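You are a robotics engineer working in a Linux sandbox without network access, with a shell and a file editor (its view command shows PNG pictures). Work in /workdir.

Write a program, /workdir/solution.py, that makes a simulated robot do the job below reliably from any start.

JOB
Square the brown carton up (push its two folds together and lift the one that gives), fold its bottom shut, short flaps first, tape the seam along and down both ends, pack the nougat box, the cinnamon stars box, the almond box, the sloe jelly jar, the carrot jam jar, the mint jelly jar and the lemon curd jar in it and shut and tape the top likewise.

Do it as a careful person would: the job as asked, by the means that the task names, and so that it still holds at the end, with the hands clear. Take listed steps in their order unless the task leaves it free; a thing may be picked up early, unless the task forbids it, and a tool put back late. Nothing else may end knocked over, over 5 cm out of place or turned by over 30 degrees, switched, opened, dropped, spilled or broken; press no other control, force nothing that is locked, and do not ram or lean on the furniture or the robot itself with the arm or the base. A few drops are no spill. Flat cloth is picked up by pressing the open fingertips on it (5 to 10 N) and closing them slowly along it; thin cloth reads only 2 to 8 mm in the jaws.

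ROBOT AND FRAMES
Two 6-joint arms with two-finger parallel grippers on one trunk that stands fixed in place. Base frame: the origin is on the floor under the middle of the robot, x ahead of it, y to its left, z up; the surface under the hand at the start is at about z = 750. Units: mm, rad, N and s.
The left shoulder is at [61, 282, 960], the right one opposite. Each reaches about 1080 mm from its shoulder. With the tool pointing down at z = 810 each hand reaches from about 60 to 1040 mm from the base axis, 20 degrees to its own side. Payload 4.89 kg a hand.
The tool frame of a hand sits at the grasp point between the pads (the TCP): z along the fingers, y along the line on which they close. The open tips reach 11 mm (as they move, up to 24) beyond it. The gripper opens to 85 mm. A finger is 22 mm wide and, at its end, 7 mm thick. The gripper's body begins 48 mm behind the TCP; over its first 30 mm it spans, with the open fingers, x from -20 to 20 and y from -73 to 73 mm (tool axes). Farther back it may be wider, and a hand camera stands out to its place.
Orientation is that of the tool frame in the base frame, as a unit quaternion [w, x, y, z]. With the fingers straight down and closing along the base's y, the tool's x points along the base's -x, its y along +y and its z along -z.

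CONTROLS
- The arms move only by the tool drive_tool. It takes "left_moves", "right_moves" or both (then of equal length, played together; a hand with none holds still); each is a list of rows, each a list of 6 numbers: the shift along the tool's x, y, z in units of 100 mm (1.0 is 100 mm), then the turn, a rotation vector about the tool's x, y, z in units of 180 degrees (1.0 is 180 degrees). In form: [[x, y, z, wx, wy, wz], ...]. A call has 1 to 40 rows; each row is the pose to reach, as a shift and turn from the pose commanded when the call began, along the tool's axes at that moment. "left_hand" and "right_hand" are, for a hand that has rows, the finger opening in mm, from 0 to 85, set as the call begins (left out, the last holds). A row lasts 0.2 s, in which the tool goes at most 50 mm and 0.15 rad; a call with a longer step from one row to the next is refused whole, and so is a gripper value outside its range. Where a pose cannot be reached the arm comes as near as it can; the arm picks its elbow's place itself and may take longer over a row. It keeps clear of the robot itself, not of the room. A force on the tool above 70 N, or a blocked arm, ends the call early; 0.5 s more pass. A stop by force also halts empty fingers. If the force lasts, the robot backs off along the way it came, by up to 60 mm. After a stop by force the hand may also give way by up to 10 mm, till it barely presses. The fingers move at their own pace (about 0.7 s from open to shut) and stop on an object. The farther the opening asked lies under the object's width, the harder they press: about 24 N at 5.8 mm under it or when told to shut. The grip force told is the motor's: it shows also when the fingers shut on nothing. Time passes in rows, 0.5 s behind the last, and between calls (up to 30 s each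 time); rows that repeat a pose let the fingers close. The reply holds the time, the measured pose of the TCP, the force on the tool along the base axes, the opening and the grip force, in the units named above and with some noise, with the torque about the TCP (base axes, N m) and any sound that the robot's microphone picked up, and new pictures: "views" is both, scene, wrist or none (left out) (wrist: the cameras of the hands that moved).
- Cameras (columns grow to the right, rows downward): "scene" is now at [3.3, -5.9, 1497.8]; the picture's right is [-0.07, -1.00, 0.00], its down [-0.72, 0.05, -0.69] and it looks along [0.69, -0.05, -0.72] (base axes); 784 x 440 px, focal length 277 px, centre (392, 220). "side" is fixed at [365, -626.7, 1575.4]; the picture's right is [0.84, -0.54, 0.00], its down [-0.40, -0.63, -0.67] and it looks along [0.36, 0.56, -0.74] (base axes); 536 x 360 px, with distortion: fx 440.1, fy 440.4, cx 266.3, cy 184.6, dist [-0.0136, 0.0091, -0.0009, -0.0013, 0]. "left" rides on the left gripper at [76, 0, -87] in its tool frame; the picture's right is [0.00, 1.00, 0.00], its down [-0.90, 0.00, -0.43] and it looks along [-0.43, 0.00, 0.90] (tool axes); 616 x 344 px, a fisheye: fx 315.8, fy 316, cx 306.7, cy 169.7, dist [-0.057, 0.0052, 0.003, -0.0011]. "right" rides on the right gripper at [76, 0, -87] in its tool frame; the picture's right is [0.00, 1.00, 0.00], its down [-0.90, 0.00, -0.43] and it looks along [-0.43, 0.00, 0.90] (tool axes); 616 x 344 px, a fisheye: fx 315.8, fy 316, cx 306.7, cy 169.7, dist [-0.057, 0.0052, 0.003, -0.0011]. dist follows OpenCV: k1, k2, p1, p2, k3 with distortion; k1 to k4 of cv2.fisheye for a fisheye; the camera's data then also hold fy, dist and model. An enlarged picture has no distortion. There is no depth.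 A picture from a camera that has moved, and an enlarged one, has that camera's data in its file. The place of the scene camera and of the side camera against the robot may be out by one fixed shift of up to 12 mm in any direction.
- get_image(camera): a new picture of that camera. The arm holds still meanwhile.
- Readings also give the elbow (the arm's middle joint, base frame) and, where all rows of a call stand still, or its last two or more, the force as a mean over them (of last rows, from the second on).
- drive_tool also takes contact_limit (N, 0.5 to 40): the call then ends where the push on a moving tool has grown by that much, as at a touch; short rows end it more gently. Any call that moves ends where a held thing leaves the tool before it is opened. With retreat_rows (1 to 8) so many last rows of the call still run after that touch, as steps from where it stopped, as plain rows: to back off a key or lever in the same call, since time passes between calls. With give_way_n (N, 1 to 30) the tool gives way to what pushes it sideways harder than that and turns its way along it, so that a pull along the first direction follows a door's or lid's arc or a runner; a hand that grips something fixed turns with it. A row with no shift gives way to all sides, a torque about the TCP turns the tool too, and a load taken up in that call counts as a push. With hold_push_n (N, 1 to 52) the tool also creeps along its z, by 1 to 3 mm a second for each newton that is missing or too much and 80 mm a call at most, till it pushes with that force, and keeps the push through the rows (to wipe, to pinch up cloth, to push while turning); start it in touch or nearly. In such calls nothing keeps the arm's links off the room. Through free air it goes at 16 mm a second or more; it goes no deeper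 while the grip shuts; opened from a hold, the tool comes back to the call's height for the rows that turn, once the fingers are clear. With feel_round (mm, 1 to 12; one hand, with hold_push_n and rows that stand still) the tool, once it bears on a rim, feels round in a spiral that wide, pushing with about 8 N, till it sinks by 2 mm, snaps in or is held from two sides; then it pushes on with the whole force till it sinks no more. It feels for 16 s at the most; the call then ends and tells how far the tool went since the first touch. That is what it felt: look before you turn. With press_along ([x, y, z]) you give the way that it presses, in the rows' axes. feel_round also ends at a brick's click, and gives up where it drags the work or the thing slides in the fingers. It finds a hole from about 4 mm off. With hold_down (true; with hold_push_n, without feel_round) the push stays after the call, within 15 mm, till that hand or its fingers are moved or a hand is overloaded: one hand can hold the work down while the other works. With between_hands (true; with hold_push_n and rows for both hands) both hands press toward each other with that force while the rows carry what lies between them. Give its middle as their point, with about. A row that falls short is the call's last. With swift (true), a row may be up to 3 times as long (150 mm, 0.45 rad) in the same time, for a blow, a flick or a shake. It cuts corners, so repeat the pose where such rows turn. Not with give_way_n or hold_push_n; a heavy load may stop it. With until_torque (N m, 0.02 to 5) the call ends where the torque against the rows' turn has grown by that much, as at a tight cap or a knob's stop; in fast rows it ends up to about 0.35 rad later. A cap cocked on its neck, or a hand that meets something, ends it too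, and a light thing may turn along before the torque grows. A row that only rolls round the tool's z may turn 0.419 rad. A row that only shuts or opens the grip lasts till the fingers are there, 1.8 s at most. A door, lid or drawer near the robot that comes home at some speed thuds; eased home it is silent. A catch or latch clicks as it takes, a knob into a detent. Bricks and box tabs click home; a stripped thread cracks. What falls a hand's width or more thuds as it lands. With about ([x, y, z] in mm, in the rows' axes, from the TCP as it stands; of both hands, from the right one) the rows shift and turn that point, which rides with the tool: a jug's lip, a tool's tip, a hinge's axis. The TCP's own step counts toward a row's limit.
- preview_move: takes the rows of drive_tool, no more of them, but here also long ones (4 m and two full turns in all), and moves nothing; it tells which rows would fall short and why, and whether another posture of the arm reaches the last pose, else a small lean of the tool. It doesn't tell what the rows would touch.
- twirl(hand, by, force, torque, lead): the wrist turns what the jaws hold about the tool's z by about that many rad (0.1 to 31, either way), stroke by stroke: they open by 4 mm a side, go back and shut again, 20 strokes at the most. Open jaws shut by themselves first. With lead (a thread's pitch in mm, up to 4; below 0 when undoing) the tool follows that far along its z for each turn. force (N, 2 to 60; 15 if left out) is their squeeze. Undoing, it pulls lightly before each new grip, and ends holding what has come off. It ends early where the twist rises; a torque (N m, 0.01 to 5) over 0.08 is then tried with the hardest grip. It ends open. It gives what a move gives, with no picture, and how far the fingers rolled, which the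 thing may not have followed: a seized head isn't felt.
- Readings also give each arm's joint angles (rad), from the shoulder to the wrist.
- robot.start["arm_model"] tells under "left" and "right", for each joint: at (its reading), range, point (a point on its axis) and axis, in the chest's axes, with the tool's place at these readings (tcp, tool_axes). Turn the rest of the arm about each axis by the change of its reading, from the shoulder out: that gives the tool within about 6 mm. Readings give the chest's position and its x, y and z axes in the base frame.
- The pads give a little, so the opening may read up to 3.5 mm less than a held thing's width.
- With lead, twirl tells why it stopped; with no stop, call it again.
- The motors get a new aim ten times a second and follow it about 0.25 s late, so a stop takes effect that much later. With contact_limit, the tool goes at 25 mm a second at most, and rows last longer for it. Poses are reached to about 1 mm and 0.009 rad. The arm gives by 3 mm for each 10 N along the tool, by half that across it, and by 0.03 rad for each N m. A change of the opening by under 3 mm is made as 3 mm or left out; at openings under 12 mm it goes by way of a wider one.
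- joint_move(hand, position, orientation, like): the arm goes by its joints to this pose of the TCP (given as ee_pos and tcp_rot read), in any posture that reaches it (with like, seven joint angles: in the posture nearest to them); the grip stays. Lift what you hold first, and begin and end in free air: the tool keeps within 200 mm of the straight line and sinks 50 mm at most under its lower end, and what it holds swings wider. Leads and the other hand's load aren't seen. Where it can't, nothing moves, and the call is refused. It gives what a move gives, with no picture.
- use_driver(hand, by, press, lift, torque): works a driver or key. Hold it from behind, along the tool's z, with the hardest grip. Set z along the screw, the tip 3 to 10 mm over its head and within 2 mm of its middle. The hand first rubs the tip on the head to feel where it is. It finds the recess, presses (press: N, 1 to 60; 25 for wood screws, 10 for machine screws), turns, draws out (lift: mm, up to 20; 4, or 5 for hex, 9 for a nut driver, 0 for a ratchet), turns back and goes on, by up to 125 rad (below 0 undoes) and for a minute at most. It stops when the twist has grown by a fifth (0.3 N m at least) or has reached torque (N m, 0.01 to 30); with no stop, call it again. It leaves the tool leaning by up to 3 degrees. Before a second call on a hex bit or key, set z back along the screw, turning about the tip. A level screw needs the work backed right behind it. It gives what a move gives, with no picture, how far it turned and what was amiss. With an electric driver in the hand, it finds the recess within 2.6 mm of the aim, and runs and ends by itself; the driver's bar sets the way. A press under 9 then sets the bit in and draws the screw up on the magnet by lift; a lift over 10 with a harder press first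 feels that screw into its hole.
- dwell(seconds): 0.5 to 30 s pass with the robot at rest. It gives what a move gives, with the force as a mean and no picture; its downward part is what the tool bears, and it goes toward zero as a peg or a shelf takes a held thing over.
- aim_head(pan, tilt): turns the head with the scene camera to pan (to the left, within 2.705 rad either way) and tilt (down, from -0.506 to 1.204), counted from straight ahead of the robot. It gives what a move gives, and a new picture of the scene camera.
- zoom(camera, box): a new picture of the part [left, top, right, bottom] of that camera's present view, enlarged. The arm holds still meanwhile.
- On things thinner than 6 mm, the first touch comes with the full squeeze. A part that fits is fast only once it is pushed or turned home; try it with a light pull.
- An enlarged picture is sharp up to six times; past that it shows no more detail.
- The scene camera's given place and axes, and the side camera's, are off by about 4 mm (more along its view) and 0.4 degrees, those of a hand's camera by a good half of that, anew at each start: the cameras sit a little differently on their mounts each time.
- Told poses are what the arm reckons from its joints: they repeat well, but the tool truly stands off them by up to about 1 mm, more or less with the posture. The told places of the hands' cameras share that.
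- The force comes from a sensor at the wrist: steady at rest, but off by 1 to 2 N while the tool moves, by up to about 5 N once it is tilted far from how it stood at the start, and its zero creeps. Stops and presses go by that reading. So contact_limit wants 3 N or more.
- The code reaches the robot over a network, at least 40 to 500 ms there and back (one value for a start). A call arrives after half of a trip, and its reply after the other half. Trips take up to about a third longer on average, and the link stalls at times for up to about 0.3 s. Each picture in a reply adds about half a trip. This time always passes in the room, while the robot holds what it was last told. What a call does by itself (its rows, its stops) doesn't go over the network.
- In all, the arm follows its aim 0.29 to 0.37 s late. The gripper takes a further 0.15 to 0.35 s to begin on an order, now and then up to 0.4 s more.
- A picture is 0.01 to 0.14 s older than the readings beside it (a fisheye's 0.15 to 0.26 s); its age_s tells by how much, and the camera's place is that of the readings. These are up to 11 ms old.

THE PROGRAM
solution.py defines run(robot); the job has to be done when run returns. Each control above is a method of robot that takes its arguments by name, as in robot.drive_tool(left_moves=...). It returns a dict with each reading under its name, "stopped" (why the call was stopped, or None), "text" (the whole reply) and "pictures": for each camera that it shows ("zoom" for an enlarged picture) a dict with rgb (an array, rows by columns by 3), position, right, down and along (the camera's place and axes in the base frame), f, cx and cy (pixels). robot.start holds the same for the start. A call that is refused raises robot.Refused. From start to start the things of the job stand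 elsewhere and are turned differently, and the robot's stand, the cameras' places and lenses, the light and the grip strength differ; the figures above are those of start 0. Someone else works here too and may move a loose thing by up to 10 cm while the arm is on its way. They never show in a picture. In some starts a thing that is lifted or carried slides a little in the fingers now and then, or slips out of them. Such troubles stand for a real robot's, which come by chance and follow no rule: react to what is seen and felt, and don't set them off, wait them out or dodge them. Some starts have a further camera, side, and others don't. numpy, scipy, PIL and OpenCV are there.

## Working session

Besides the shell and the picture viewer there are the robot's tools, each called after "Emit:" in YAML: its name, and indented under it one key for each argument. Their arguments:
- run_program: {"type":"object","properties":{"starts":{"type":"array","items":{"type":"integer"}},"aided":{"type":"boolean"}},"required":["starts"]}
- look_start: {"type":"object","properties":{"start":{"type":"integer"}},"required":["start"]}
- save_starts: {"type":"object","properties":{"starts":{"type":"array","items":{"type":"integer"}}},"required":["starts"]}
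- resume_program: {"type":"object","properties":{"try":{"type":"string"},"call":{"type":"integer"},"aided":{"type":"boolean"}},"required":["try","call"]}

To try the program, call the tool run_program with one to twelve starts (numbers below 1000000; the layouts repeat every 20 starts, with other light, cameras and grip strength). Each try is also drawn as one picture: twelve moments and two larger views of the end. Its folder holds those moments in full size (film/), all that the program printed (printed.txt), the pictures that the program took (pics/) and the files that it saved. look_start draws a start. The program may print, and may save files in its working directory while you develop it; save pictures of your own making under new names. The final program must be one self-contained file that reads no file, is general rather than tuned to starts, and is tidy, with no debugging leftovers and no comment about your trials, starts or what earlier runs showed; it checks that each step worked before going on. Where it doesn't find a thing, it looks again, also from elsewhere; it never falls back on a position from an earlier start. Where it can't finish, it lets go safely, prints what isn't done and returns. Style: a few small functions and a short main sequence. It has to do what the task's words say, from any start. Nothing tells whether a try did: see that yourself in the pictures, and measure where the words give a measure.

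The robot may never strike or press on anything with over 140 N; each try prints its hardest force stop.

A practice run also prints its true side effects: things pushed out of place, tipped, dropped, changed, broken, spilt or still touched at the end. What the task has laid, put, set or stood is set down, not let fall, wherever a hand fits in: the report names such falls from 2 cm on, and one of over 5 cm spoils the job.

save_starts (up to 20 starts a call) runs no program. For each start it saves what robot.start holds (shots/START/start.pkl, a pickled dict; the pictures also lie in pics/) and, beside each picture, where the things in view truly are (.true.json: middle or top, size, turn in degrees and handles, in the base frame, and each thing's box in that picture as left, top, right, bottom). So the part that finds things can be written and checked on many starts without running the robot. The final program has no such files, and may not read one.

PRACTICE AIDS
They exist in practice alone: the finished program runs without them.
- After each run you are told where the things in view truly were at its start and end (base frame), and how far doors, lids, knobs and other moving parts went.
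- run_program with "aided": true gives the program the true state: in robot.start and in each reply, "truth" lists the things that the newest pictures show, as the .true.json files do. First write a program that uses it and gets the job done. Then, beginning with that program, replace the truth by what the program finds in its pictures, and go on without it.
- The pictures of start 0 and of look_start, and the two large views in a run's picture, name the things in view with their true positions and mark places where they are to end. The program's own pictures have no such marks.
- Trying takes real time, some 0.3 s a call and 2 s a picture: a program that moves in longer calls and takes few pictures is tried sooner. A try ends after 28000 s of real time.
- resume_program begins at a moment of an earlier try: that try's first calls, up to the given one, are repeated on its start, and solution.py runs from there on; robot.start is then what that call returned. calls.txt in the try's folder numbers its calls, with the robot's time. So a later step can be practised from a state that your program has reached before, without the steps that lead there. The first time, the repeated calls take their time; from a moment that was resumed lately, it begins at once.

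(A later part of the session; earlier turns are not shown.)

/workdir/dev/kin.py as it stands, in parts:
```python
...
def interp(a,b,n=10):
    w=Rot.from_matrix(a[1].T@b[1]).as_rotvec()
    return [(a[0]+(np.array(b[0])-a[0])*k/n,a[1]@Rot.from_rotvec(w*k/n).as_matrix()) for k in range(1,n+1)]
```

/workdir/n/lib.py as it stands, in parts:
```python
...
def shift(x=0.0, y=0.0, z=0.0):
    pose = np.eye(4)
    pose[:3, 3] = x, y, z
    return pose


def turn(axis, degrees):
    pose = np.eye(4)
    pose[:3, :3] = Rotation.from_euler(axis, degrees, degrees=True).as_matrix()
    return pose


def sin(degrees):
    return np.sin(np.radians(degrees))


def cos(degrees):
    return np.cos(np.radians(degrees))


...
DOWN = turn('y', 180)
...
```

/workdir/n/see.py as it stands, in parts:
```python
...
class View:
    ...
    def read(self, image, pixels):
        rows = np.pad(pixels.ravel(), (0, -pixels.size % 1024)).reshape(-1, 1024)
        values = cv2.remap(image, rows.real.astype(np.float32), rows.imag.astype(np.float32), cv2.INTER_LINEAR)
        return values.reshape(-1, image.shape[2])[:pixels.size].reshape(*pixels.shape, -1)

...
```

```bash
cd /workdir; cat > t_sq.py <<'E'
exec(open('n/lib.py').read())
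fold = shift(707.1,13.7,762)@turn('z',-0.4)@shift(-20,-177.5)
def left_crease(angle): return 145 * cos(min(angle, 55))
def lifter(angle, squeeze, crease):
    lean = np.interp(angle, [8, 25, 50, 90, 115], [0, 15, 25, 38, 45])
    y = crease - 145 * cos(angle) - 2 * sin(angle) + squeeze
    z = 4 + 145 * sin(angle) + (2 if angle > 60 else 0)
    return fold @ shift(0, y, z) @ turn('x', -lean) @ turn('z', 90) @ DOWN @ shift(11, 0, -14)
def stop(angle, squeeze):
    lean = np.interp(angle, [14, 40, 55, 90], [-20, 0, 0, 25])
    z = 0.69 * max(lean, 0) - 2
    y = left_crease(angle) + 210 + (4 * sin(angle) if angle < 70 else (4 - z * cos(angle)) / sin(angle))
    return fold @ shift(0, y - squeeze, 4 + z) @ turn('x', -lean) @ turn('z', -90) @ DOWN @ shift(11, 0, -24)
angles = [3.7, 4.3, 5, 6, 7, 8, 10, 12, 14, 17, 21, 25, 30, *np.linspace(36, 92, 11), 92]
squeezes = np.interp(angles, [0, 6, 14, 30], [11, 10, 5, 0])
np.set_printoptions(precision=1,suppress=True)
for i,(a,s) in enumerate(zip(angles,squeezes)):
    print(i+1,round(a), stop(a,s)[:3,3], stop(a,s)[:3,2]*10, lifter(a,s,left_crease(a))[:3,3], lifter(a,s,left_crease(a))[:3,2]*10)
E
python3 t_sq.py; grep -h -A6 "== square" runs/036_start4[09]/log.txt | cut -c1-200; sed -n 20,30p runs/036_start41/calls.txt | cut -c1-300; grep -l "pressed" runs/*/printed.txt runs/*/log.txt 2>/dev/null
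```

```text
1 4 [688.3 183.  790.3] [ 0.   3.4 -9.4] [ 685.9 -164.4  789.4] [  0.   0. -10.]
2 4 [688.3 183.1 790.3] [ 0.   3.4 -9.4] [ 685.9 -164.5  790.9] [  0.   0. -10.]
3 5 [688.3 183.1 790.3] [ 0.   3.4 -9.4] [ 685.9 -164.7  792.6] [  0.   0. -10.]
4 6 [688.3 183.1 790.3] [ 0.   3.4 -9.4] [ 685.9 -164.9  795.2] [  0.   0. -10.]
5 7 [688.3 183.5 790.3] [ 0.   3.4 -9.4] [ 685.8 -165.5  797.7] [  0.   0. -10.]
6 8 [688.3 183.9 790.3] [ 0.   3.4 -9.4] [ 685.8 -166.2  800.2] [  0.   0. -10.]
7 10 [688.3 184.5 790.3] [ 0.   3.4 -9.4] [ 685.8 -167.1  805.5] [ -0.   -0.3 -10. ]
8 12 [688.3 184.9 790.3] [ 0.   3.4 -9.4] [ 685.8 -167.9  810.8] [ -0.   -0.6 -10. ]
9 14 [688.3 185.1 790.3] [ 0.   3.4 -9.4] [ 685.8 -168.8  816. ] [ -0.   -0.9 -10. ]
10 17 [688.3 185.3 790.2] [ 0.   3.  -9.5] [ 685.8 -169.1  823.8] [-0.  -1.4 -9.9]
11 21 [688.3 184.9 790. ] [ 0.   2.5 -9.7] [ 685.8 -169.6  833.9] [-0.  -2.  -9.8]
12 25 [688.3 183.9 789.7] [ 0.   2.  -9.8] [ 685.8 -169.9  843.6] [-0.  -2.6 -9.7]
13 30 [688.3 181.6 789.3] [ 0.   1.3 -9.9] [ 685.8 -171.1  855.1] [-0.  -2.9 -9.6]
14 36 [688.2 175.7 788.6] [  0.    0.5 -10. ] [ 685.8 -170.6  868.1] [-0.  -3.3 -9.4]
15 42 [688.2 168.4 788. ] [ -0.  -0. -10.] [ 685.8 -170.   879.3] [-0.  -3.7 -9.3]
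16 47 [688.1 158.8 788. ] [ -0.  -0. -10.] [ 685.8 -169.5  889.6] [-0.  -4.  -9.1]
17 53 [688.  148.2 788. ] [ -0.  -0. -10.] [ 685.8 -169.   898.9] [-0.  -4.4 -9. ]
18 58 [688.  144.9 789.2] [ -0.   -0.4 -10. ] [ 685.9 -161.4  907. ] [-0.  -4.7 -8.9]
19 64 [688.  146.7 791.1] [-0.  -1.1 -9.9] [ 686.  -148.5  915.9] [-0.  -4.9 -8.7]
20 70 [688.  148.4 792.8] [-0.  -1.8 -9.8] [ 686.1 -135.   921.6] [-0.  -5.2 -8.5]
21 75 [688.  148.2 794.5] [-0.  -2.5 -9.7] [ 686.2 -121.   925.9] [-0.  -5.5 -8.4]
22 81 [688.  149.8 796. ] [-0.  -3.2 -9.5] [ 686.3 -106.6  928.9] [-0.  -5.7 -8.2]
23 86 [688.1 152.  797.5] [-0.  -3.8 -9.2] [686.4 -92.  930.5] [-0. -6. -8.]
24 92 [688.1 154.2 798.4] [-0.  -4.2 -9.1] [686.5 -77.3 930.7] [-0.  -6.2 -7.8]
25 92 [688.1 154.2 798.4] [-0.  -4.2 -9.1] [686.5 -77.3 930.7] [-0.  -6.2 -7.8]
== square the carton up #17 t23 w206
  #18 t29 L7 [635.3 248.4 900.2] F[0.4 1.5 -1.1] w0.0 g31.2 R7 [630.5 -127.3 897.5] F[-0.3 -0.4 -0.8] w0.0 g23.7 
   carton True lying (0, 0, 0, 0) [652.0 64.9 -0.6 3.0] err [-3.0 0.4 -0.6 1.0] q32/32 | 
  #20 t33 L11 [634.8 244.6 790.4] F[0.8 30.5 2.5] w0.0 g33.0 R11 [630.7 -123.0 787.7] F[-2.1 -32.2 4.5] w0.0 g34.1 
  #21 t38 L25 [634.5 218.2 787.1] F[0.3 0.7 0.6] w0.0 g31.0 R25 [634.0 -119.6 921.1] F[0.0 0.3 -1.4] w0.0 g23.7 ['stops so far: 1, the hardest at 74 N', 'stopped in row 21 (right hand): the force on t
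Trouble: stopped in row 21 (right hand): the force on the tool passed its limit at 74 N (the readings are from after the stop); the commanded pose is now the measured one
  #22 t40 L3 [634.7 217.1 787.0] F[-0.2 -0.8 -0.2] w9.9 g0.0 R3 [634.7 -121.7 921.0] F[0.0 0.2 -1.6] w9.9 g0.1 ['stops so far: 1, the hardest at 74 N']
--
== square the carton up #17 t24 w205
  #18 t30 L6 [587.7 200.6 899.9] F[-0.5 0.2 0.2] w0.0 g23.4 R6 [585.3 -176.1 897.2] F[0.3 0.6 0.8] w0.0 g24.4 
   carton True lying (0, 0, 0, 0) [607.2 17.0 -0.4 2.4] err [2.2 2.4 -0.4 0.4] q30/11 | 
  #20 t35 L11 [588.4 196.2 790.6] F[-1.1 33.7 4.3] w0.0 g20.1 R11 [585.4 -171.7 788.3] F[-1.2 -33.7 3.5] w0.0 g20.3 
  #21 t39 L25 [588.0 169.4 787.6] F[-0.3 -0.1 0.3] w0.0 g23.2 R25 [588.3 -171.5 916.7] F[0.0 -1.7 0.6] w0.0 g24.7 ['stops so far: 1, the hardest at 76 N', 'stopped in row 20 (right hand): the force on
Trouble: stopped in row 20 (right hand): the force on the tool passed its limit at 76 N (the readings are from after the stop); the commanded pose is now the measured one
  #22 t41 L3 [588.3 168.0 787.5] F[-0.1 0.1 0.6] w10.1 g0.1 R3 [588.3 -172.6 917.3] F[-0.1 -0.8 1.0] w10.1 g0.2 ['stops so far: 1, the hardest at 76 N']
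20 30.7 s zoom
21 35.2 s drive_tool
22 39.8 s drive_tool
23 41.4 s drive_tool
24 42.3 s drive_tool
25 45.1 s drive_tool
26 47.3 s drive_tool
27 47.3 s zoom
28 49.9 s drive_tool
29 49.9 s zoom
30 54.3 s drive_tool
runs/004_start0/printed.txt
runs/005_start3/printed.txt
runs/006_start3/printed.txt
runs/007_start3/printed.txt
runs/008_start3/printed.txt
runs/009_start3/printed.txt
runs/010_start3/printed.txt
runs/016_start3/printed.txt
runs/016_start4/printed.txt
runs/018_start14/printed.txt
runs/018_start4/printed.txt
runs/019_start14/printed.txt
runs/019_start4/printed.txt
runs/021_start14/printed.txt
runs/021_start4/printed.txt
runs/032_start20/log.txt
runs/032_start21/log.txt
runs/032_start22/log.txt
runs/032_start23/log.txt
runs/032_start24/log.txt
runs/032_start25/log.txt
runs/032_start28/log.txt
runs/032_start31/log.txt
runs/032_start35/log.txt
runs/032_start36/log.txt
runs/032_start37/log.txt
runs/032_start38/log.txt
```

```bash
cd /workdir; sed -n 75,400p runs/036_start41/log.txt | sed "s/\['stops so far: 1, the hardest at 78 N'\]//; s/'stops so far: 1, the hardest at 78 N', //; s/the force on the tool changed by as much as was asked.*/TOUCH/" | cut -c1-170
```

```text
  #58 t132 R7 [606.2 -277.2 841.8] F[1.2 -3.3 0.7] w43.7 g0.0 
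  #59 t136 R3 [655.6 -274.9 791.7] F[0.8 -2.9 0.3] w43.7 g0.1 
  #60 t138 R3 [655.4 -275.1 791.8] F[-0.8 -2.7 1.6] w22.1 g40.7 
   gun grip [708.0, -255.0, 791.0] 3.0 0 655.4 -275.1 791.8
  #62 t139 R5 [655.6 -313.7 971.8] F[1.1 -3.2 -4.4] w22.1 g40.8 
   #62 ~ red tape gun [708.0, -254.0, 791.0] -> [709.0, -294.0, 971.0] yaw 3.0 tilt 0
   carton True bottom up (45, 88, 50, 88) [651.2 -6.3 -5.0 89.5] err [-2.1 -1.5 -0.0 -0.6] q39/29 | rb87 Kb49 lb87 fb45
   gun lift [709.0, -293.0, 971.0] 3.0 0 655.6 -313.7 971.8
  #65 t145 L19 [579.2 -1.4 956.1] F[-1.0 -1.0 11.3] w57.1 g0.9 
  #66 t146 L2 [579.1 -0.9 953.6] F[-1.2 -0.9 14.4] w57.6 g2.0 
  #67 t147 L2 [579.0 -0.9 953.2] F[1.3 -1.3 17.8] w57.6 g2.7 
  #68 t152 R21 [835.6 -22.9 1074.3] F[1.6 -1.6 -5.5] w22.1 g41.3 
   #68 ~ red tape gun [709.0, -294.0, 971.0] -> [847.0, -23.0, 1018.0] yaw 179.0 tilt 90
   gun far [847.0, -23.0, 1018.0] 179.0 90 835.6 -22.9 1074.3
  #70 t154 R4 [816.1 -21.9 1076.4] F[8.7 -2.0 -5.4] w22.1 g40.8 
   #70 ~ red tape gun [847.0, -23.0, 1018.0] -> [830.0, -22.0, 1021.0] yaw 179.0 tilt 90
  #71 t155 R4 [816.9 -22.1 1117.7] F[6.8 -3.0 -6.3] w22.1 g41.0 ['heard: rip', 'stops so far: 1, the hardest at 78 N']
   #71 ~ red tape gun [830.0, -22.0, 1021.0] -> [831.0, -23.0, 1062.0] yaw -178.0 tilt 90
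  #72 t158 R7 [688.0 -9.7 1136.6] F[1.9 -3.1 -5.3] w22.1 g41.0 
   #72 ~ red tape gun [831.0, -23.0, 1062.0] -> [729.0, -13.0, 1096.0] yaw -6.0 tilt 89
  #73 t159 R3 [688.7 -10.0 1130.8] F[4.0 -3.1 3.7] w22.1 g41.2 ['heard: rip', 'stops so far: 1, the hardest at 78 N']
   #73 ~ red tape gun [729.0, -13.0, 1096.0] -> [731.0, -13.0, 1092.0] yaw -6.0 tilt 90
  #74 t160 R2 [688.9 -10.3 1130.4] F[5.0 -3.2 0.3] w22.1 g41.0 
  #75 t162 R5 [617.5 -3.2 1131.4] F[2.6 -3.5 3.1] w22.1 g40.8 ['heard: rip', 'stops so far: 1, the hardest at 78 N']
   #75 ~ red tape gun [731.0, -13.0, 1092.0] -> [660.0, -6.0, 1093.0] yaw -6.0 tilt 90
  #76 t166 L13 [728.3 74.1 989.3] F[0.2 -1.9 -1.8] w70.1 g0.1 
  #77 t168 L8 [732.7 19.1 956.7] F[-0.4 -1.7 7.5] w0.0 g31.2 
   #77 ~ red tape gun [660.0, -6.0, 1093.0] -> [659.0, -10.0, 1093.0] yaw -14.0 tilt 86
  #78 t169 L2 [732.7 19.2 956.4] F[-2.4 -2.1 17.5] w0.0 g31.3 
  #79 t170 L2 [732.7 19.3 956.4] F[-2.6 -2.1 19.9] w0.0 g30.9 
  #80 t174 R16 [385.2 17.5 1065.1] F[2.0 -4.7 -4.6] w22.1 g40.8 ['heard: snap', 'stops so far: 1, the hardest at 78 N']
   #80 ~ red tape gun [659.0, -10.0, 1093.0] -> [438.0, 10.0, 1048.0] yaw -10.0 tilt 87
  #81 t175 R3 [397.7 16.8 1064.0] F[-3.7 -3.9 -4.3] w22.1 g41.0 ['heard: rip', 'stops so far: 1, the hardest at 78 N']
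   #81 ~ red tape gun [438.0, 10.0, 1048.0] -> [451.0, 10.0, 1045.0] yaw -10.0 tilt 87
  #82 t178 R10 [444.7 11.8 1055.6] F[-6.7 -2.4 -4.2] w22.1 g41.1 ['heard: rip, snap', 'stops so far: 1, the hardest at 78 N']
   #82 ~ red tape gun [451.0, 10.0, 1045.0] -> [489.0, 6.0, 1022.0] yaw -12.0 tilt 87
  #83 t179 R2 [416.3 14.2 1064.9] F[2.1 -3.6 -5.7] w22.1 g40.7 
   #83 ~ red tape gun [489.0, 6.0, 1022.0] -> [462.0, 8.0, 1033.0] yaw -13.0 tilt 86
   gun end [462.0, 8.0, 1033.0] -13.0 86 416.3 14.2 1064.9
  #85 t180 L8 [733.2 64.7 1001.2] F[-0.5 -2.4 -1.5] w0.0 g33.2 R8 [424.4 -76.8 1100.1] F[1.8 -3.7 -5.3] w22.1 g41.0 ['stopped in row 4 (left hand): the held thing left th
   #85 ~ red tape gun [462.0, 8.0, 1033.0] -> [470.0, -83.0, 1068.0] yaw -13.0 tilt 86
  #86 t182 L5 [673.7 209.7 1095.6] F[-0.1 -1.7 -1.4] w0.0 g33.0 R5 [536.9 -155.7 1166.2] F[1.3 -3.7 -5.3] w22.1 g40.9 
   #86 ~ red tape gun [470.0, -83.0, 1068.0] -> [583.0, -162.0, 1134.0] yaw -12.0 tilt 86
  #87 t186 R20 [656.2 -274.4 792.1] F[1.2 -2.9 -2.5] w22.1 g40.9 
   #87 ~ red tape gun [583.0, -162.0, 1134.0] -> [709.0, -254.0, 794.0] yaw 3.0 tilt 4
  #88 t188 R3 [656.1 -274.5 792.1] F[1.3 -3.4 0.6] w44.4 g0.1 
   #88 ~ red tape gun [709.0, -254.0, 794.0] -> [710.0, -254.0, 791.0] yaw 3.0 tilt 0
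  #89 t190 R4 [616.1 -274.2 961.6] F[1.5 -3.3 0.2] w44.4 g0.1 
   carton True bottom up (90, 90, 90, 90) [650.9 -6.7 -4.6 89.7] err [-1.3 -1.0 -0.6 -0.3] q33/28 | rb90 Kb90 lb90 fb90
   taped False
Trouble: the tape does not lie all along the seam and down its ends
  #92 t193 L3 [673.8 209.3 1095.6] F[0.1 -1.8 -0.9] w10.1 g0.1 R3 [615.6 -274.2 961.9] F[1.2 -3.4 0.3] w54.5 g0.1 
  #93 t194 L1 [675.2 230.3 1117.1] F[0.2 -2.1 -1.3] w10.1 g0.1 R1 [594.9 -275.0 983.0] F[1.1 -3.5 0.2] w54.5 g0.0 
  #94 t197 L10 [540.0 359.6 1130.0] F[0.5 0.0 0.0] w10.1 g0.1 R10 [539.7 -319.8 1130.9] F[0.5 0.0 0.2] w54.5 g0.1 
  #95 t200 R9 [714.9 -254.8 945.2] F[0.3 0.0 0.5] w44.4 g0.1 
   top tape g wrist q58 [746.2 -243.6 815.0] err [-1.7 -0.7 y0.1]
  #98 t203 R7 [607.5 -277.6 841.7] F[1.2 -3.1 0.6] w44.4 g0.1 
  #99 t207 R3 [657.2 -275.0 792.3] F[0.6 -3.0 0.5] w44.4 g0.2 
  #100 t209 R3 [657.1 -275.1 792.5] F[2.1 -4.3 2.8] w22.1 g40.8 
   gun grip [710.0, -255.0, 791.0] 3.0 0 657.1 -275.1 792.5
  #102 t210 R5 [657.0 -314.6 972.2] F[1.5 -3.1 -4.6] w22.1 g40.5 
   #102 ~ red tape gun [710.0, -254.0, 791.0] -> [710.0, -294.0, 971.0] yaw 3.0 tilt 0
   carton False bottom up (90, 90, 90, 90) [651.0 -6.7 -4.7 89.7] err [-1.2 -1.0 -0.7 -0.3] q30/38 | rb90 Kb90 lb90 fb90
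   gun lift [710.0, -294.0, 971.0] 3.0 0 657.0 -314.6 972.2
  #105 t216 L17 [579.4 -1.5 954.4] F[-1.0 -1.5 9.4] w56.4 g1.1 
  #106 t217 L2 [579.4 -1.6 954.1] F[-2.0 -0.7 15.3] w56.9 g1.9 
  #107 t218 L2 [579.4 -1.3 953.9] F[-1.4 -2.0 19.9] w57.1 g3.4 
  #108 t223 R21 [834.9 -22.5 1074.5] F[1.6 -1.6 -5.2] w22.1 g40.9 
   #108 ~ red tape gun [710.0, -294.0, 971.0] -> [847.0, -18.0, 1019.0] yaw 145.0 tilt 93
   gun far [847.0, -18.0, 1019.0] 145.0 93 834.9 -22.5 1074.5
  #110 t225 R4 [815.4 -21.4 1077.0] F[9.1 -1.8 -5.0] w22.1 g40.9 
   #110 ~ red tape gun [847.0, -18.0, 1019.0] -> [830.0, -17.0, 1022.0] yaw 128.0 tilt 93
  #111 t226 R4 [816.7 -21.7 1118.6] F[6.9 -2.2 -5.4] w22.1 g40.4 ['heard: rip', 'stops so far: 1, the hardest at 78 N']
   #111 ~ red tape gun [830.0, -17.0, 1022.0] -> [831.0, -17.0, 1063.0] yaw 136.0 tilt 93
  #112 t228 R7 [687.4 -10.6 1137.3] F[1.9 -2.9 -5.2] w22.1 g40.9 ['heard: rip', 'stops so far: 1, the hardest at 78 N']
   #112 ~ red tape gun [831.0, -17.0, 1063.0] -> [728.0, -8.0, 1097.0] yaw 2.0 tilt 92
  #113 t230 R3 [687.4 -10.5 1132.2] F[1.9 -3.1 4.1] w22.1 g40.7 
   #113 ~ red tape gun [728.0, -8.0, 1097.0] -> [729.0, -8.0, 1093.0] yaw 2.0 tilt 93
  #114 t231 R2 [687.5 -10.6 1132.2] F[2.7 -3.0 2.1] w22.1 g40.6 
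  #115 t232 R5 [616.3 -5.9 1132.3] F[2.9 -3.1 1.4] w22.1 g40.9 ['heard: rip', 'stops so far: 1, the hardest at 78 N']
   #115 ~ red tape gun [729.0, -8.0, 1093.0] -> [658.0, -3.0, 1094.0] yaw 2.0 tilt 92
  #116 t236 L13 [727.6 75.6 989.0] F[-0.2 -1.9 -1.2] w70.1 g0.1 
  #117 t238 L8 [733.2 19.3 956.4] F[-1.4 -1.7 8.2] w0.0 g30.8 
   #117 ~ red tape gun [658.0, -3.0, 1094.0] -> [657.0, -6.0, 1093.0] yaw -7.0 tilt 89
  #118 t239 L2 [733.2 19.4 956.2] F[-2.1 -1.7 17.7] w0.0 g30.5 
  #119 t243 R16 [384.7 13.9 1067.8] F[1.7 -4.7 -4.4] w22.1 g40.6 ['heard: rip, rip', 'stops so far: 1, the hardest at 78 N']
   #119 ~ red tape gun [657.0, -6.0, 1093.0] -> [438.0, 12.0, 1051.0] yaw -6.0 tilt 89
  #120 t244 R3 [397.1 12.8 1065.4] F[-3.0 -4.1 -4.7] w22.1 g41.0 ['heard: rip', 'stops so far: 1, the hardest at 78 N']
   #120 ~ red tape gun [438.0, 12.0, 1051.0] -> [450.0, 12.0, 1047.0] yaw -6.0 tilt 89
  #121 t247 R10 [444.7 9.2 1056.6] F[-5.9 -2.9 -4.5] w22.1 g40.7 ['heard: rip, snap', 'stops so far: 1, the hardest at 78 N']
   #121 ~ red tape gun [450.0, 12.0, 1047.0] -> [490.0, 9.0, 1023.0] yaw -6.0 tilt 89
  #122 t248 R2 [416.2 11.2 1066.6] F[1.9 -3.5 -5.1] w22.1 g41.0 
   #122 ~ red tape gun [490.0, 9.0, 1023.0] -> [463.0, 10.0, 1035.0] yaw -7.0 tilt 89
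   gun end [462.0, 10.0, 1035.0] -7.0 89 416.2 11.2 1066.6
  #124 t250 L8 [672.0 209.4 1097.9] F[0.2 -2.1 -1.4] w0.0 g32.8 R8 [537.7 -158.4 1167.3] F[1.7 -3.6 -5.3] w22.1 g40.5 
   #124 ~ red tape gun [463.0, 10.0, 1035.0] -> [584.0, -159.0, 1135.0] yaw -7.0 tilt 89
  #125 t255 R20 [657.3 -274.7 794.9] F[1.1 -4.9 2.7] w22.1 g41.1 
   #125 ~ red tape gun [584.0, -159.0, 1135.0] -> [709.0, -255.0, 792.0] yaw 3.0 tilt 1
  #126 t257 R3 [657.2 -274.7 794.9] F[0.7 -3.5 0.5] w44.4 g0.0 
  #127 t259 R4 [617.0 -275.3 963.0] F[1.8 -3.2 0.6] w44.4 g0.2 
   carton True bottom up (90, 90, 90, 90) [650.7 -6.1 -4.6 89.5] err [-1.4 -1.4 -0.6 -0.5] q36/31 | rb90 Kb90 lb90 fb90
   taped True
== turn the carton over #129 t259 w2450
   carton True bottom up (90, 90, 90, 90) [651.0 -6.1 -4.5 89.6] err [-1.2 -1.4 -0.5 -0.4] q35/18 | rb90 Kb90 lb90 fb90
  #131 t266 L16 [652.4 130.8 892.3] F[-1.7 -2.8 0.5] w45.1 g0.1 R16 [631.4 -142.2 892.5] F[2.8 -4.9 -0.6] w44.4 g0.0 
  #132 t267 L3 [649.9 101.0 878.4] F[-1.4 -2.7 0.0] w45.1 g0.2 R3 [633.5 -112.8 878.8] F[1.7 -5.2 -0.6] w44.4 g0.1 
  #133 t269 L4 [649.7 91.3 878.7] F[-0.9 3.3 0.5] w45.1 g0.9 R4 [634.2 -103.1 878.6] F[1.7 -11.6 0.0] w44.4 g0.5 
  #134 t272 L14 [662.4 97.4 888.1] F[1.6 8.5 -1.7] w45.6 g1.0 R14 [662.2 -97.3 888.5] F[0.6 -9.8 -0.5] w44.9 g0.2 
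  #135 t274 L4 [662.6 97.7 881.0] F[1.3 8.2 -0.2] w45.6 g0.7 R4 [662.1 -97.2 882.0] F[1.4 -8.8 1.7] w44.9 g0.8 
  #136 t275 L2 [661.9 116.7 885.4] F[1.5 -1.2 -2.0] w45.1 g0.0 R2 [661.9 -117.3 885.2] F[0.7 -0.6 -0.5] w44.4 g0.1 
  #137 t278 L13 [647.1 106.9 876.7] F[-1.7 -2.5 0.5] w45.1 g0.0 R13 [647.3 -107.3 876.6] F[2.2 -4.8 -0.6] w44.4 g0.0 
  #138 t279 L4 [647.8 97.3 877.0] F[-2.3 3.1 0.9] w45.1 g0.1 R4 [647.9 -97.7 877.2] F[2.2 -10.2 -0.2] w44.4 g0.2 
  #139 t280 L2 [647.9 97.2 877.1] F[-2.0 5.7 0.6] w45.1 g0.3 R2 [648.3 -97.6 877.2] F[1.8 -13.6 -0.6] w44.4 g0.2 
  #140 t284 L14 [662.2 97.0 839.0] F[0.9 10.8 -1.3] w45.1 g0.5 R14 [662.3 -97.3 839.3] F[1.0 -13.0 -0.6] w44.9 g0.4 
  #141 t285 L4 [662.0 97.1 832.0] F[1.1 11.2 -0.8] w45.6 g0.8 R4 [662.1 -97.1 831.8] F[1.4 -12.7 1.2] w44.9 g0.8 
  #142 t286 L2 [662.1 117.1 836.3] F[0.8 -1.7 -1.5] w45.1 g0.0 R2 [661.9 -117.4 836.5] F[1.3 -0.2 -0.5] w44.4 g0.1 
  #143 t288 L6 [656.5 147.7 1002.5] F[0.6 -2.0 -1.3] w45.1 g0.0 R6 [656.6 -147.4 1003.0] F[1.3 -0.9 -1.6] w44.4 g0.0 
   carton True upright (0, 0, 0, 0) [653.7 0.4 0.3 89.7] err [-2.3 -0.1 0.3 -0.3] q32/21 | rb90 Kb90 lb90 fb90
== open the top #144 t288 w2656
   carton True upright (0, 0, 0, 0) [653.9 -0.1 0.2 90.3] err [-2.1 -0.6 0.2 0.3] q30/25 | rb90 Kb90 lb90 fb90
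  #146 t295 L19 [652.9 103.3 1018.5] F[-0.1 -0.6 0.5] w0.0 g33.4 R19 [653.3 -103.7 1018.4] F[-0.2 -0.4 -0.6] w0.0 g32.3 
  #147 t298 L8 [538.9 359.6 1130.2] F[0.6 -0.1 0.7] w0.0 g33.4 R8 [540.1 -320.4 1130.7] F[-0.3 -0.4 0.1] w0.0 g32.9 
   carton True upright (-35, 0, -35, 0) [654.3 -1.8 0.3 88.8] err [-1.7 -1.3 0.3 -1.2] q30/25 | rb90 Kb90 lb90 fb90 Kt-35 ft-35
== pack the nougat box #148 t298 w2733
  #149 t302 R14 [698.7 -370.1 871.3] F[0.0 -0.9 0.5] w77.5 g0.0 
   top nougat wrist q57 [712.0 -376.1 822.0] err [-1.0 -0.1 y-0.8]
  #152 t307 R2 [711.7 -376.1 817.3] F[-0.1 -0.6 0.8] w77.5 g0.3 
  #153 t308 R3 [711.7 -376.2 817.6] F[0.0 -0.7 1.0] w60.0 g4.6 
   carton True upright (-35, 0, -35, 0) [654.0 -0.6 0.1 88.9] err [-2.0 -0.1 0.1 -1.1] q31 | rb90 Kb90 lb90 fb90 Kt-35 ft-35
  #155 t314 R22 [653.2 46.3 914.3] F[0.2 -0.5 -0.7] w60.0 g4.8 
   #155 ~ nougat box [713.0, -376.0, 792.0] -> [653.0, 48.0, 883.0] yaw -180.0 tilt 2
  #156 t315 R2 [653.4 45.9 900.7] F[0.0 -0.3 -0.8] w60.0 g4.9 
   #156 ~ nougat box [653.0, 48.0, 883.0] -> [654.0, 48.0, 869.0] yaw -180.0 tilt 2
  #157 t319 R2 [653.4 46.3 826.7] F[0.3 0.1 -0.2] w60.0 g4.5 ["stopped in row 2 (right hand): TOUCH
   #157 ~ nougat box [654.0, 48.0, 869.0] -> [653.0, 48.0, 796.0] yaw -180.0 tilt 1
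  #158 t321 R3 [653.5 45.3 826.9] F[0.0 0.3 0.3] w69.6 g0.0 
  #159 t322 R4 [653.7 30.9 975.6] F[0.4 -0.3 -1.1] w69.6 g0.0 
   top nougat wrist q61 [653.4 45.3 830.0] err [-0.6 -2.7 y0.2]
   meant 653.9 45.4 830.0 [654.0, 48.0, 796.0] 0
== pack the cinnamon stars box #161 t323 w2916
  #162 t327 R15 [667.2 -372.2 867.4] F[-0.5 0.4 1.2] w77.5 g0.1 
   top cinnam wrist q74 [646.6 -380.5 822.0] err [-0.4 -0.5 y0.0]
  #165 t331 R2 [647.0 -380.8 817.8] F[-0.4 0.1 1.5] w77.5 g0.1 
  #166 t333 R3 [646.9 -380.7 818.0] F[-0.4 0.5 2.2] w60.0 g4.7 
   carton True upright (-35, 0, -35, 0) [654.1 -3.0 -0.3 90.2] err [-1.9 -2.5 -0.3 0.2] q31 | rb90 Kb90 lb90 fb90 Kt-35 ft-35
  #168 t338 R18 [653.2 -49.0 914.9] F[-0.7 -0.3 1.5] w60.0 g4.2 
   #168 ~ cinnamon stars box [647.0, -380.0, 792.0] -> [653.0, -49.0, 889.0] yaw 180.0 tilt 0
  #169 t339 R2 [653.5 -48.7 901.0] F[-0.1 -0.3 1.4] w60.0 g4.6 
   #169 ~ cinnamon stars box [653.0, -49.0, 889.0] -> [653.0, -49.0, 875.0] yaw 180.0 tilt 0
  #170 t343 R2 [653.5 -49.5 822.8] F[-0.1 -0.4 1.0] w60.0 g4.5 
   #170 ~ cinnamon stars box [653.0, -49.0, 875.0] -> [653.0, -49.0, 797.0] yaw 180.0 tilt 0
  #171 t344 R3 [653.6 -49.5 822.8] F[-0.5 -0.8 1.9] w69.6 g0.1 
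  #172 t346 R4 [653.5 -35.1 975.4] F[-1.1 -0.7 1.0] w69.6 g0.1 
   top cinnam wrist q75 [653.8 -51.0 830.0] err [-0.2 -2.0 y-0.3]
   meant 653.8 -49.0 830.0 [654.0, -49.0, 796.0] 0
== pack the almond box #174 t347 w3090
  #175 t351 R16 [876.2 -380.4 872.6] F[-0.3 0.1 0.7] w77.5 g0.0 
   top almond wrist q55 [868.7 -380.4 822.0] err [-0.3 -0.4 y0.1]
  #178 t355 R2 [868.3 -380.0 816.1] F[-0.2 0.3 1.0] w77.5 g0.1 
  #179 t357 R3 [868.3 -380.0 816.3] F[0.0 0.1 1.7] w60.0 g4.3 
   carton True upright (-35, 0, -35, 0) [654.0 -0.8 -0.2 89.4] err [-2.0 -0.3 -0.2 -0.6] q30 | rb90 Kb90 lb90 fb90 Kt-35 ft-35
  #181 t362 R20 [652.8 -1.1 914.0] F[-0.1 -0.5 -0.6] w60.0 g4.3 
   #181 ~ almond box [869.0, -380.0, 792.0] -> [653.0, -1.0, 886.0] yaw 180.0 tilt 1
  #182 t363 R2 [653.2 -0.7 900.2] F[0.4 -0.3 -0.6] w60.0 g3.3 
   #182 ~ almond box [653.0, -1.0, 886.0] -> [653.0, -1.0, 872.0] yaw 180.0 tilt 1
  #183 t367 R2 [653.4 -1.0 824.0] F[0.1 -0.2 0.2] w60.0 g3.9 ["stopped in row 2 (right hand): TOUCH
   #183 ~ almond box [653.0, -1.0, 872.0] -> [653.0, -1.0, 796.0] yaw 180.0 tilt 1
  #184 t369 R3 [653.4 -1.0 824.1] F[0.4 0.1 0.1] w68.9 g0.0 
  #185 t370 R4 [653.6 -1.4 975.6] F[0.5 0.0 -0.7] w68.9 g0.0 
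   top almond wrist q67 [653.1 -0.2 830.0] err [-0.9 0.8 y0.3]
   meant 654.0 -0.8 830.0 [654.0, -1.0, 796.0] 0
== pack the sloe jelly jar #187 t371 w3270
  #188 t376 R21 [540.7 -319.9 1130.1] F[0.4 0.0 -0.1] w68.9 g0.0 
  #189 t380 L17 [857.3 224.6 878.8] F[-0.5 0.1 1.9] w64.8 g0.1 
   top sloe j wrist q38 [877.8 240.8 826.0] err [-1.2 -0.2 sloe ]
  #192 t385 L2 [878.1 240.9 828.0] F[-1.0 -0.5 1.6] w64.8 g0.2 
  #193 t387 L3 [878.0 240.9 828.0] F[-1.2 -0.7 1.6] w48.5 g40.4 
   carton True upright (-35, 0, -35, 0) [653.9 -0.8 -0.0 89.6] err [-2.1 -0.3 -0.0 -0.4] q30 | rb90 Kb90 lb90 fb90 Kt-35 ft-35
  #195 t392 L15 [717.8 28.8 925.4] F[-0.5 -0.3 -0.7] w48.5 g40.3 
   #195 ~ sloe jelly jar [879.0, 241.0, 794.0] -> [719.0, 29.0, 892.0] yaw -16.0 tilt 0
  #196 t393 L2 [718.0 28.9 911.9] F[-0.7 0.0 0.1] w48.5 g40.1 
   #196 ~ sloe jelly jar [719.0, 29.0, 892.0] -> [719.0, 29.0, 878.0] yaw -16.0 tilt 0
  #197 t396 L2 [717.8 28.8 835.3] F[-1.3 -0.2 2.4] w48.5 g40.0 
   #197 ~ sloe jelly jar [719.0, 29.0, 878.0] -> [719.0, 29.0, 801.0] yaw -16.0 tilt 0
  #198 t398 L3 [718.0 28.7 834.4] F[-0.6 -0.1 1.9] w58.1 g0.1 
  #199 t400 L4 [697.9 20.6 986.3] F[0.0 -0.4 0.8] w58.1 g0.1 
   top sloe j wrist q49 [718.6 31.0 834.0] err [-0.4 1.0 sloe ]
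   meant 718.9 28.2 834.0 [719.0, 30.0, 801.0] 0
== pack the carrot jam jar #201 t400 w3432
  #202 t404 L13 [862.3 364.8 876.6] F[-1.2 -1.0 0.8] w64.8 g0.0 
   top carrot wrist q42 [879.9 356.6 826.0] err [-1.1 0.6 carro]
  #205 t408 L2 [880.5 356.1 828.7] F[-1.0 -0.9 0.7] w64.8 g0.0 
  #206 t410 L3 [880.5 356.1 828.4] F[-0.8 -0.7 0.6] w49.2 g40.1 
   carton True upright (-35, 0, -35, 0) [655.7 0.3 0.5 87.5] err [-0.3 -0.2 0.5 -2.5] q30 | rb90 Kb90 lb90 fb90 Kt-35 ft-35
  #208 t415 L18 [719.9 -27.8 926.8] F[-1.3 -1.1 -0.4] w49.2 g40.4 
   #208 ~ carrot jam jar [881.0, 356.0, 794.0] -> [720.0, -28.0, 892.0] yaw 139.0 tilt 0
  #209 t416 L2 [720.0 -27.7 912.9] F[-1.1 -0.9 -0.7] w49.2 g40.4 
   #209 ~ carrot jam jar [720.0, -28.0, 892.0] -> [720.0, -28.0, 879.0] yaw 139.0 tilt 0
  #210 t420 L2 [720.0 -28.1 835.7] F[-1.5 -1.3 1.2] w49.2 g40.6 
   #210 ~ carrot jam jar [720.0, -28.0, 879.0] -> [721.0, -29.0, 801.0] yaw 139.0 tilt 0
  #211 t422 L3 [720.1 -28.2 834.5] F[-1.0 -1.4 0.8] w57.6 g0.1 
  #212 t423 L4 [699.9 -18.8 987.2] F[-0.9 -1.4 0.8] w57.6 g0.1 
   top carrot wrist q49 [720.5 -29.7 834.0] err [-0.5 -0.7 carro]
   meant 720.9 -28.2 834.0 [721.0, -29.0, 801.0] 0
== pack the mint jelly jar #214 t424 w3563
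  #215 t428 L13 [626.3 301.1 876.8] F[1.8 0.3 0.5] w65.5 g0.1 
   top mint j wrist q45 [604.2 315.5 826.0] err [0.2 -0.5 mint ]
  #218 t432 L2 [603.4 316.0 827.6] F[1.4 0.1 0.3] w65.5 g0.0 
  #219 t434 L3 [603.4 315.2 828.0] F[1.7 0.9 0.0] w48.7 g40.0 
   carton True upright (-35, 0, -35, 0) [653.9 -0.2 0.3 89.2] err [-2.1 -0.7 0.3 -0.8] q29 | rb90 Kb90 lb90 fb90 Kt-35 ft-35
  #221 t438 L16 [587.5 28.9 926.7] F[1.6 0.7 -0.8] w48.7 g40.1 
   #221 ~ mint jelly jar [604.0, 316.0, 794.0] -> [587.0, 29.0, 888.0] yaw 93.0 tilt 1
  #222 t439 L2 [587.2 28.8 912.9] F[1.4 0.7 -1.2] w48.7 g39.9 
   #222 ~ mint jelly jar [587.0, 29.0, 888.0] -> [587.0, 29.0, 874.0] yaw 93.0 tilt 2
  #223 t443 L2 [587.0 28.8 840.2] F[1.6 0.6 -1.0] w48.7 g40.0 ["stopped in row 2 (left hand): TOUCH
   #223 ~ mint jelly jar [587.0, 29.0, 874.0] -> [587.0, 29.0, 802.0] yaw 93.0 tilt 2
  #224 t445 L3 [587.1 28.8 840.3] F[1.3 0.7 0.4] w56.9 g0.1 
  #225 t446 L4 [608.5 19.5 985.9] F[1.1 0.6 -0.1] w56.9 g0.1 
   top mint j wrist q47 [586.7 29.5 834.0] err [-0.3 0.5 mint ]
   meant 588.7 28.4 834.0 [587.0, 29.0, 801.0] 0
== pack the lemon curd jar #227 t447 w3690
  #228 t451 L13 [781.3 275.7 877.6] F[1.0 0.1 -0.8] w64.8 g0.1 
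   top lemon  wrist q46 [759.9 267.1 826.0] err [-0.1 0.1 lemon]
  #231 t455 L2 [759.6 266.6 827.7] F[1.1 -0.1 0.0] w64.8 g0.0 
  #232 t456 L3 [759.7 266.8 827.9] F[1.5 -0.1 -0.2] w49.7 g40.1 
   carton True upright (-35, 0, -35, 0) [654.0 0.5 0.4 89.3] err [-2.0 0.0 0.4 -0.7] q29 | rb90 Kb90 lb90 fb90 Kt-35 ft-35
  #234 t461 L16 [587.8 -28.4 925.7] F[1.1 -0.8 -2.1] w49.7 g40.3 
   #234 ~ lemon curd jar [760.0, 267.0, 794.0] -> [588.0, -29.0, 892.0] yaw -7.0 tilt 0
  #235 t462 L2 [588.0 -27.8 911.8] F[1.0 -0.9 -1.9] w49.7 g40.4 
   #235 ~ lemon curd jar [588.0, -29.0, 892.0] -> [588.0, -28.0, 878.0] yaw -7.0 tilt 0
  #236 t466 L2 [588.3 -28.0 835.2] F[1.0 -1.1 0.0] w49.7 g40.1 ["stopped in row 2 (left hand): TOUCH
   #236 ~ lemon curd jar [588.0, -28.0, 878.0] -> [588.0, -28.0, 801.0] yaw -7.0 tilt 0
  #237 t468 L3 [588.4 -28.0 835.3] F[1.0 -1.2 -0.2] w57.6 g0.0 
  #238 t469 L4 [607.9 -19.5 986.9] F[1.3 -0.7 -1.0] w57.6 g0.0 
   top lemon  wrist q49 [588.1 -27.1 834.0] err [0.1 0.9 lemon]
   meant 589.2 -28.9 834.0 [588.0, -28.0, 801.0] 0
== clear the carton #240 t470 w3794
  #241 t474 L13 [541.8 360.4 1128.6] F[0.4 -0.4 0.6] w57.6 g0.1 
== fold the bottom shut #241 t474 w3806
   carton True upright (-35, 0, -35, 0) [654.0 0.5 0.3 89.5] err [-2.0 0.0 0.3 -0.5] q30/22 | rb90 Kb90 lb90 fb90 Kt-35 ft-35
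  #243 t480 L22 [582.9 4.7 879.0] F[-1.0 -2.7 4.1] w0.0 g31.0 R22 [657.2 -33.0 863.9] F[0.1 0.4 4.9] w85.2 g0.1 
   #243 ~ nougat box [653.0, 48.0, 796.0] -> [658.0, 44.0, 796.0] yaw 178.0 tilt 0
   #243 ~ cinnamon stars box [653.0, -49.0, 797.0] -> [654.0, -53.0, 796.0] yaw 178.0 tilt 0
   #243 ~ almond box [653.0, -1.0, 796.0] -> [656.0, -4.0, 796.0] yaw 178.0 tilt 0
   #243 ~ sloe jelly jar [719.0, 29.0, 801.0] -> [722.0, 23.0, 801.0] yaw -18.0 tilt 0
   #243 ~ carrot jam jar [721.0, -29.0, 801.0] -> [722.0, -36.0, 801.0] yaw 136.0 tilt 0
   #243 ~ mint jelly jar [587.0, 29.0, 802.0] -> [590.0, 28.0, 801.0] yaw 89.0 tilt 0
   #243 ~ lemon curd jar [588.0, -28.0, 801.0] -> [590.0, -30.0, 801.0] yaw -9.0 tilt 0
  #244 t483 L14 [653.9 167.1 978.5] F[0.0 -2.2 -0.8] w0.0 g30.2 
   carton True upright (-35, 95, -35, 95) [656.7 -6.0 -3.0 90.6] err [-1.9 -1.4 -1.0 0.6] q29/24 | rb90 Kb90 lb90 fb90 Kt-35 rt97 lt96 ft-35
  #246 t489 L16 [660.0 36.5 884.6] F[0.5 -6.9 12.0] w0.0 g30.4 
  #247 t490 L2 [660.1 36.6 884.5] F[-4.0 -5.9 19.1] w0.0 g31.1 
  #248 t492 R4 [656.7 -32.9 966.1] F[0.0 -0.6 -0.6] w85.2 g0.1 
  #249 t496 R19 [657.0 -48.3 887.3] F[2.5 0.8 6.1] w0.0 g31.3 
  #250 t498 L4 [664.3 120.9 988.1] F[0.0 -2.2 -1.4] w0.0 g30.5 R4 [652.0 -131.8 989.0] F[1.8 -1.6 -1.5] w0.0 g32.4 
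   carton True upright (45, 88, 50, 88) [656.7 -5.1 -2.7 89.7] err [-1.9 -1.6 -0.7 -0.3] q46/23 | rb90 Kb90 lb90 fb90 Kt49 rt87 lt87 ft44
== tape the bottom #251 t498 w3978
  #252 t503 R14 [718.7 -254.3 946.5] F[-0.1 -0.2 0.4] w44.4 g0.2 
   top tape g wrist q59 [745.7 -243.8 815.0] err [-2.1 0.1 y-0.1]
  #255 t507 R7 [607.1 -276.8 841.0] F[0.4 -3.3 0.6] w44.4 g0.2 
  #256 t510 R3 [656.7 -274.5 791.3] F[1.0 -3.2 0.3] w44.4 g0.0 
  #257 t512 R3 [656.6 -274.8 791.7] F[-0.5 -4.9 4.0] w22.1 g40.7 
   gun grip [709.0, -255.0, 791.0] 3.0 0 656.6 -274.8 791.7
  #259 t514 R5 [655.8 -315.2 971.4] F[1.2 -3.2 -3.8] w22.1 g41.0 
   #259 ~ red tape gun [709.0, -255.0, 792.0] -> [709.0, -295.0, 971.0] yaw 3.0 tilt 0
   carton True upright (45, 88, 50, 88) [656.3 -4.8 -2.6 89.7] err [-2.3 -1.2 -0.6 -0.3] q46/27 | rb90 Kb90 lb90 fb90 Kt49 rt87 lt87 ft44
   gun lift [709.0, -295.0, 971.0] 3.0 0 655.8 -315.2 971.4
  #262 t519 L19 [585.6 -2.9 883.6] F[0.9 -1.0 11.8] w57.1 g0.7 
  #263 t520 L2 [585.4 -2.3 882.4] F[1.3 -2.3 15.4] w57.6 g1.7 
  #264 t521 L2 [585.4 -2.4 881.9] F[1.2 -0.4 17.8] w57.6 g2.4 
  #265 t526 R20 [840.1 -14.0 1003.8] F[1.2 -1.8 -5.3] w22.1 g40.8 
   #265 ~ red tape gun [709.0, -295.0, 971.0] -> [852.0, -14.0, 948.0] yaw 176.0 tilt 90
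   gun far [852.0, -14.0, 948.0] 176.0 90 840.1 -14.0 1003.8
  #267 t528 R4 [821.4 -13.4 1005.2] F[8.9 -1.0 -4.7] w22.1 g40.6 ['heard: rip, snap, rip, snap, rip, snap, rip', 'stops so far: 1, the hardest at 78 N']
   #267 ~ red tape gun [852.0, -14.0, 948.0] -> [836.0, -13.0, 950.0] yaw 173.0 tilt 90
  #268 t529 R4 [822.2 -13.9 1047.3] F[7.7 -2.0 -6.0] w22.1 g40.8 ['heard: snap, rip', 'stops so far: 1, the hardest at 78 N']
   #268 ~ red tape gun [836.0, -13.0, 950.0] -> [837.0, -14.0, 992.0] yaw 179.0 tilt 90
  #269 t532 R7 [693.0 -7.7 1066.5] F[1.7 -3.2 -5.2] w22.1 g41.1 
   #269 ~ red tape gun [837.0, -14.0, 992.0] -> [734.0, -9.0, 1027.0] yaw -3.0 tilt 90
  #270 t533 R3 [692.5 -7.5 1060.4] F[0.7 -2.9 4.4] w22.1 g41.3 ['heard: rip', 'stops so far: 1, the hardest at 78 N']
   #270 ~ red tape gun [734.0, -9.0, 1027.0] -> [734.0, -9.0, 1021.0] yaw -2.0 tilt 90
  #271 t534 R2 [693.4 -7.6 1060.4] F[2.0 -2.7 1.7] w22.1 g41.1 
  #272 t535 R5 [621.3 -5.1 1060.1] F[3.0 -3.4 1.8] w22.1 g40.7 ['heard: rip', 'stops so far: 1, the hardest at 78 N']
   #272 ~ red tape gun [734.0, -9.0, 1021.0] -> [663.0, -6.0, 1021.0] yaw -3.0 tilt 90
  #273 t539 L13 [731.2 78.9 917.7] F[0.0 -2.0 -1.1] w70.1 g0.0 
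  #274 t541 L8 [737.7 23.5 885.0] F[-1.5 -2.0 10.2] w0.0 g31.1 
  #275 t542 L2 [737.7 23.6 884.8] F[-2.9 -2.2 16.5] w0.0 g31.1 
  #276 t543 L2 [737.7 23.6 884.7] F[-4.2 -2.2 20.8] w0.0 g31.2 
  #277 t547 R16 [388.9 6.7 995.4] F[1.8 -4.6 -4.6] w22.1 g40.7 ['heard: rip, rip', 'stops so far: 1, the hardest at 78 N']
   #277 ~ red tape gun [663.0, -6.0, 1021.0] -> [443.0, 5.0, 979.0] yaw -3.0 tilt 90
  #278 t548 R3 [400.8 6.6 993.0] F[-4.1 -4.5 -3.9] w22.1 g41.1 ['heard: rip', 'stops so far: 1, the hardest at 78 N']
   #278 ~ red tape gun [443.0, 5.0, 979.0] -> [454.0, 5.0, 974.0] yaw -3.0 tilt 90
  #279 t551 R10 [448.8 4.3 984.2] F[-5.9 -2.7 -5.6] w22.1 g40.3 ['heard: rip, snap, rip, snap', 'stops so far: 1, the hardest at 78 N']
   #279 ~ red tape gun [454.0, 5.0, 974.0] -> [494.0, 3.0, 950.0] yaw -3.0 tilt 90
  #280 t553 R2 [420.5 5.0 994.6] F[2.0 -3.6 -5.2] w22.1 g40.7 
   #280 ~ red tape gun [494.0, 3.0, 950.0] -> [467.0, 3.0, 962.0] yaw -3.0 tilt 90
   gun end [467.0, 3.0, 962.0] -3.0 90 420.5 5.0 994.6
  #282 t554 L8 [738.7 69.3 930.5] F[-0.1 -2.3 -1.2] w0.0 g29.8 R8 [429.2 -85.7 1028.2] F[2.2 -3.3 -4.7] w22.1 g40.5 ['stopped in row 4 (left hand): the held thing left th
   #282 ~ red tape gun [467.0, 3.0, 962.0] -> [476.0, -88.0, 996.0] yaw -3.0 tilt 90
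  #283 t557 L5 [677.6 213.7 1025.1] F[0.4 -2.5 -0.8] w0.0 g29.8 R5 [540.4 -166.1 1094.8] F[1.7 -3.3 -5.3] w22.1 g41.0 
   #283 ~ red tape gun [476.0, -88.0, 996.0] -> [589.0, -168.0, 1060.0] yaw -3.0 tilt 90
  #284 t561 R20 [655.3 -274.8 792.0] F[1.3 -3.5 -3.2] w22.1 g40.2 
   #284 ~ red tape gun [589.0, -168.0, 1060.0] -> [711.0, -255.0, 791.0] yaw 3.0 tilt 0
  #285 t563 R3 [655.6 -274.8 791.8] F[1.0 -3.5 0.5] w44.4 g0.0 
  #286 t565 R4 [616.2 -274.5 962.0] F[0.9 -3.1 0.1] w44.4 g0.0 
   carton True upright (90, 90, 90, 90) [657.2 -5.0 -2.3 89.4] err [-1.4 -1.4 -0.3 -0.6] q33/34 | rb90 Kb90 lb90 fb90 Kt90 rt90 lt90 ft90
   taped True
== clear the carton #288 t565 w4445
  #289 t570 L11 [540.0 360.4 1129.5] F[0.9 0.0 1.0] w0.0 g29.4 R11 [539.1 -320.1 1130.4] F[-0.4 -0.1 0.0] w44.4 g0.1 
The carton is packed and taped.
END w4456
```

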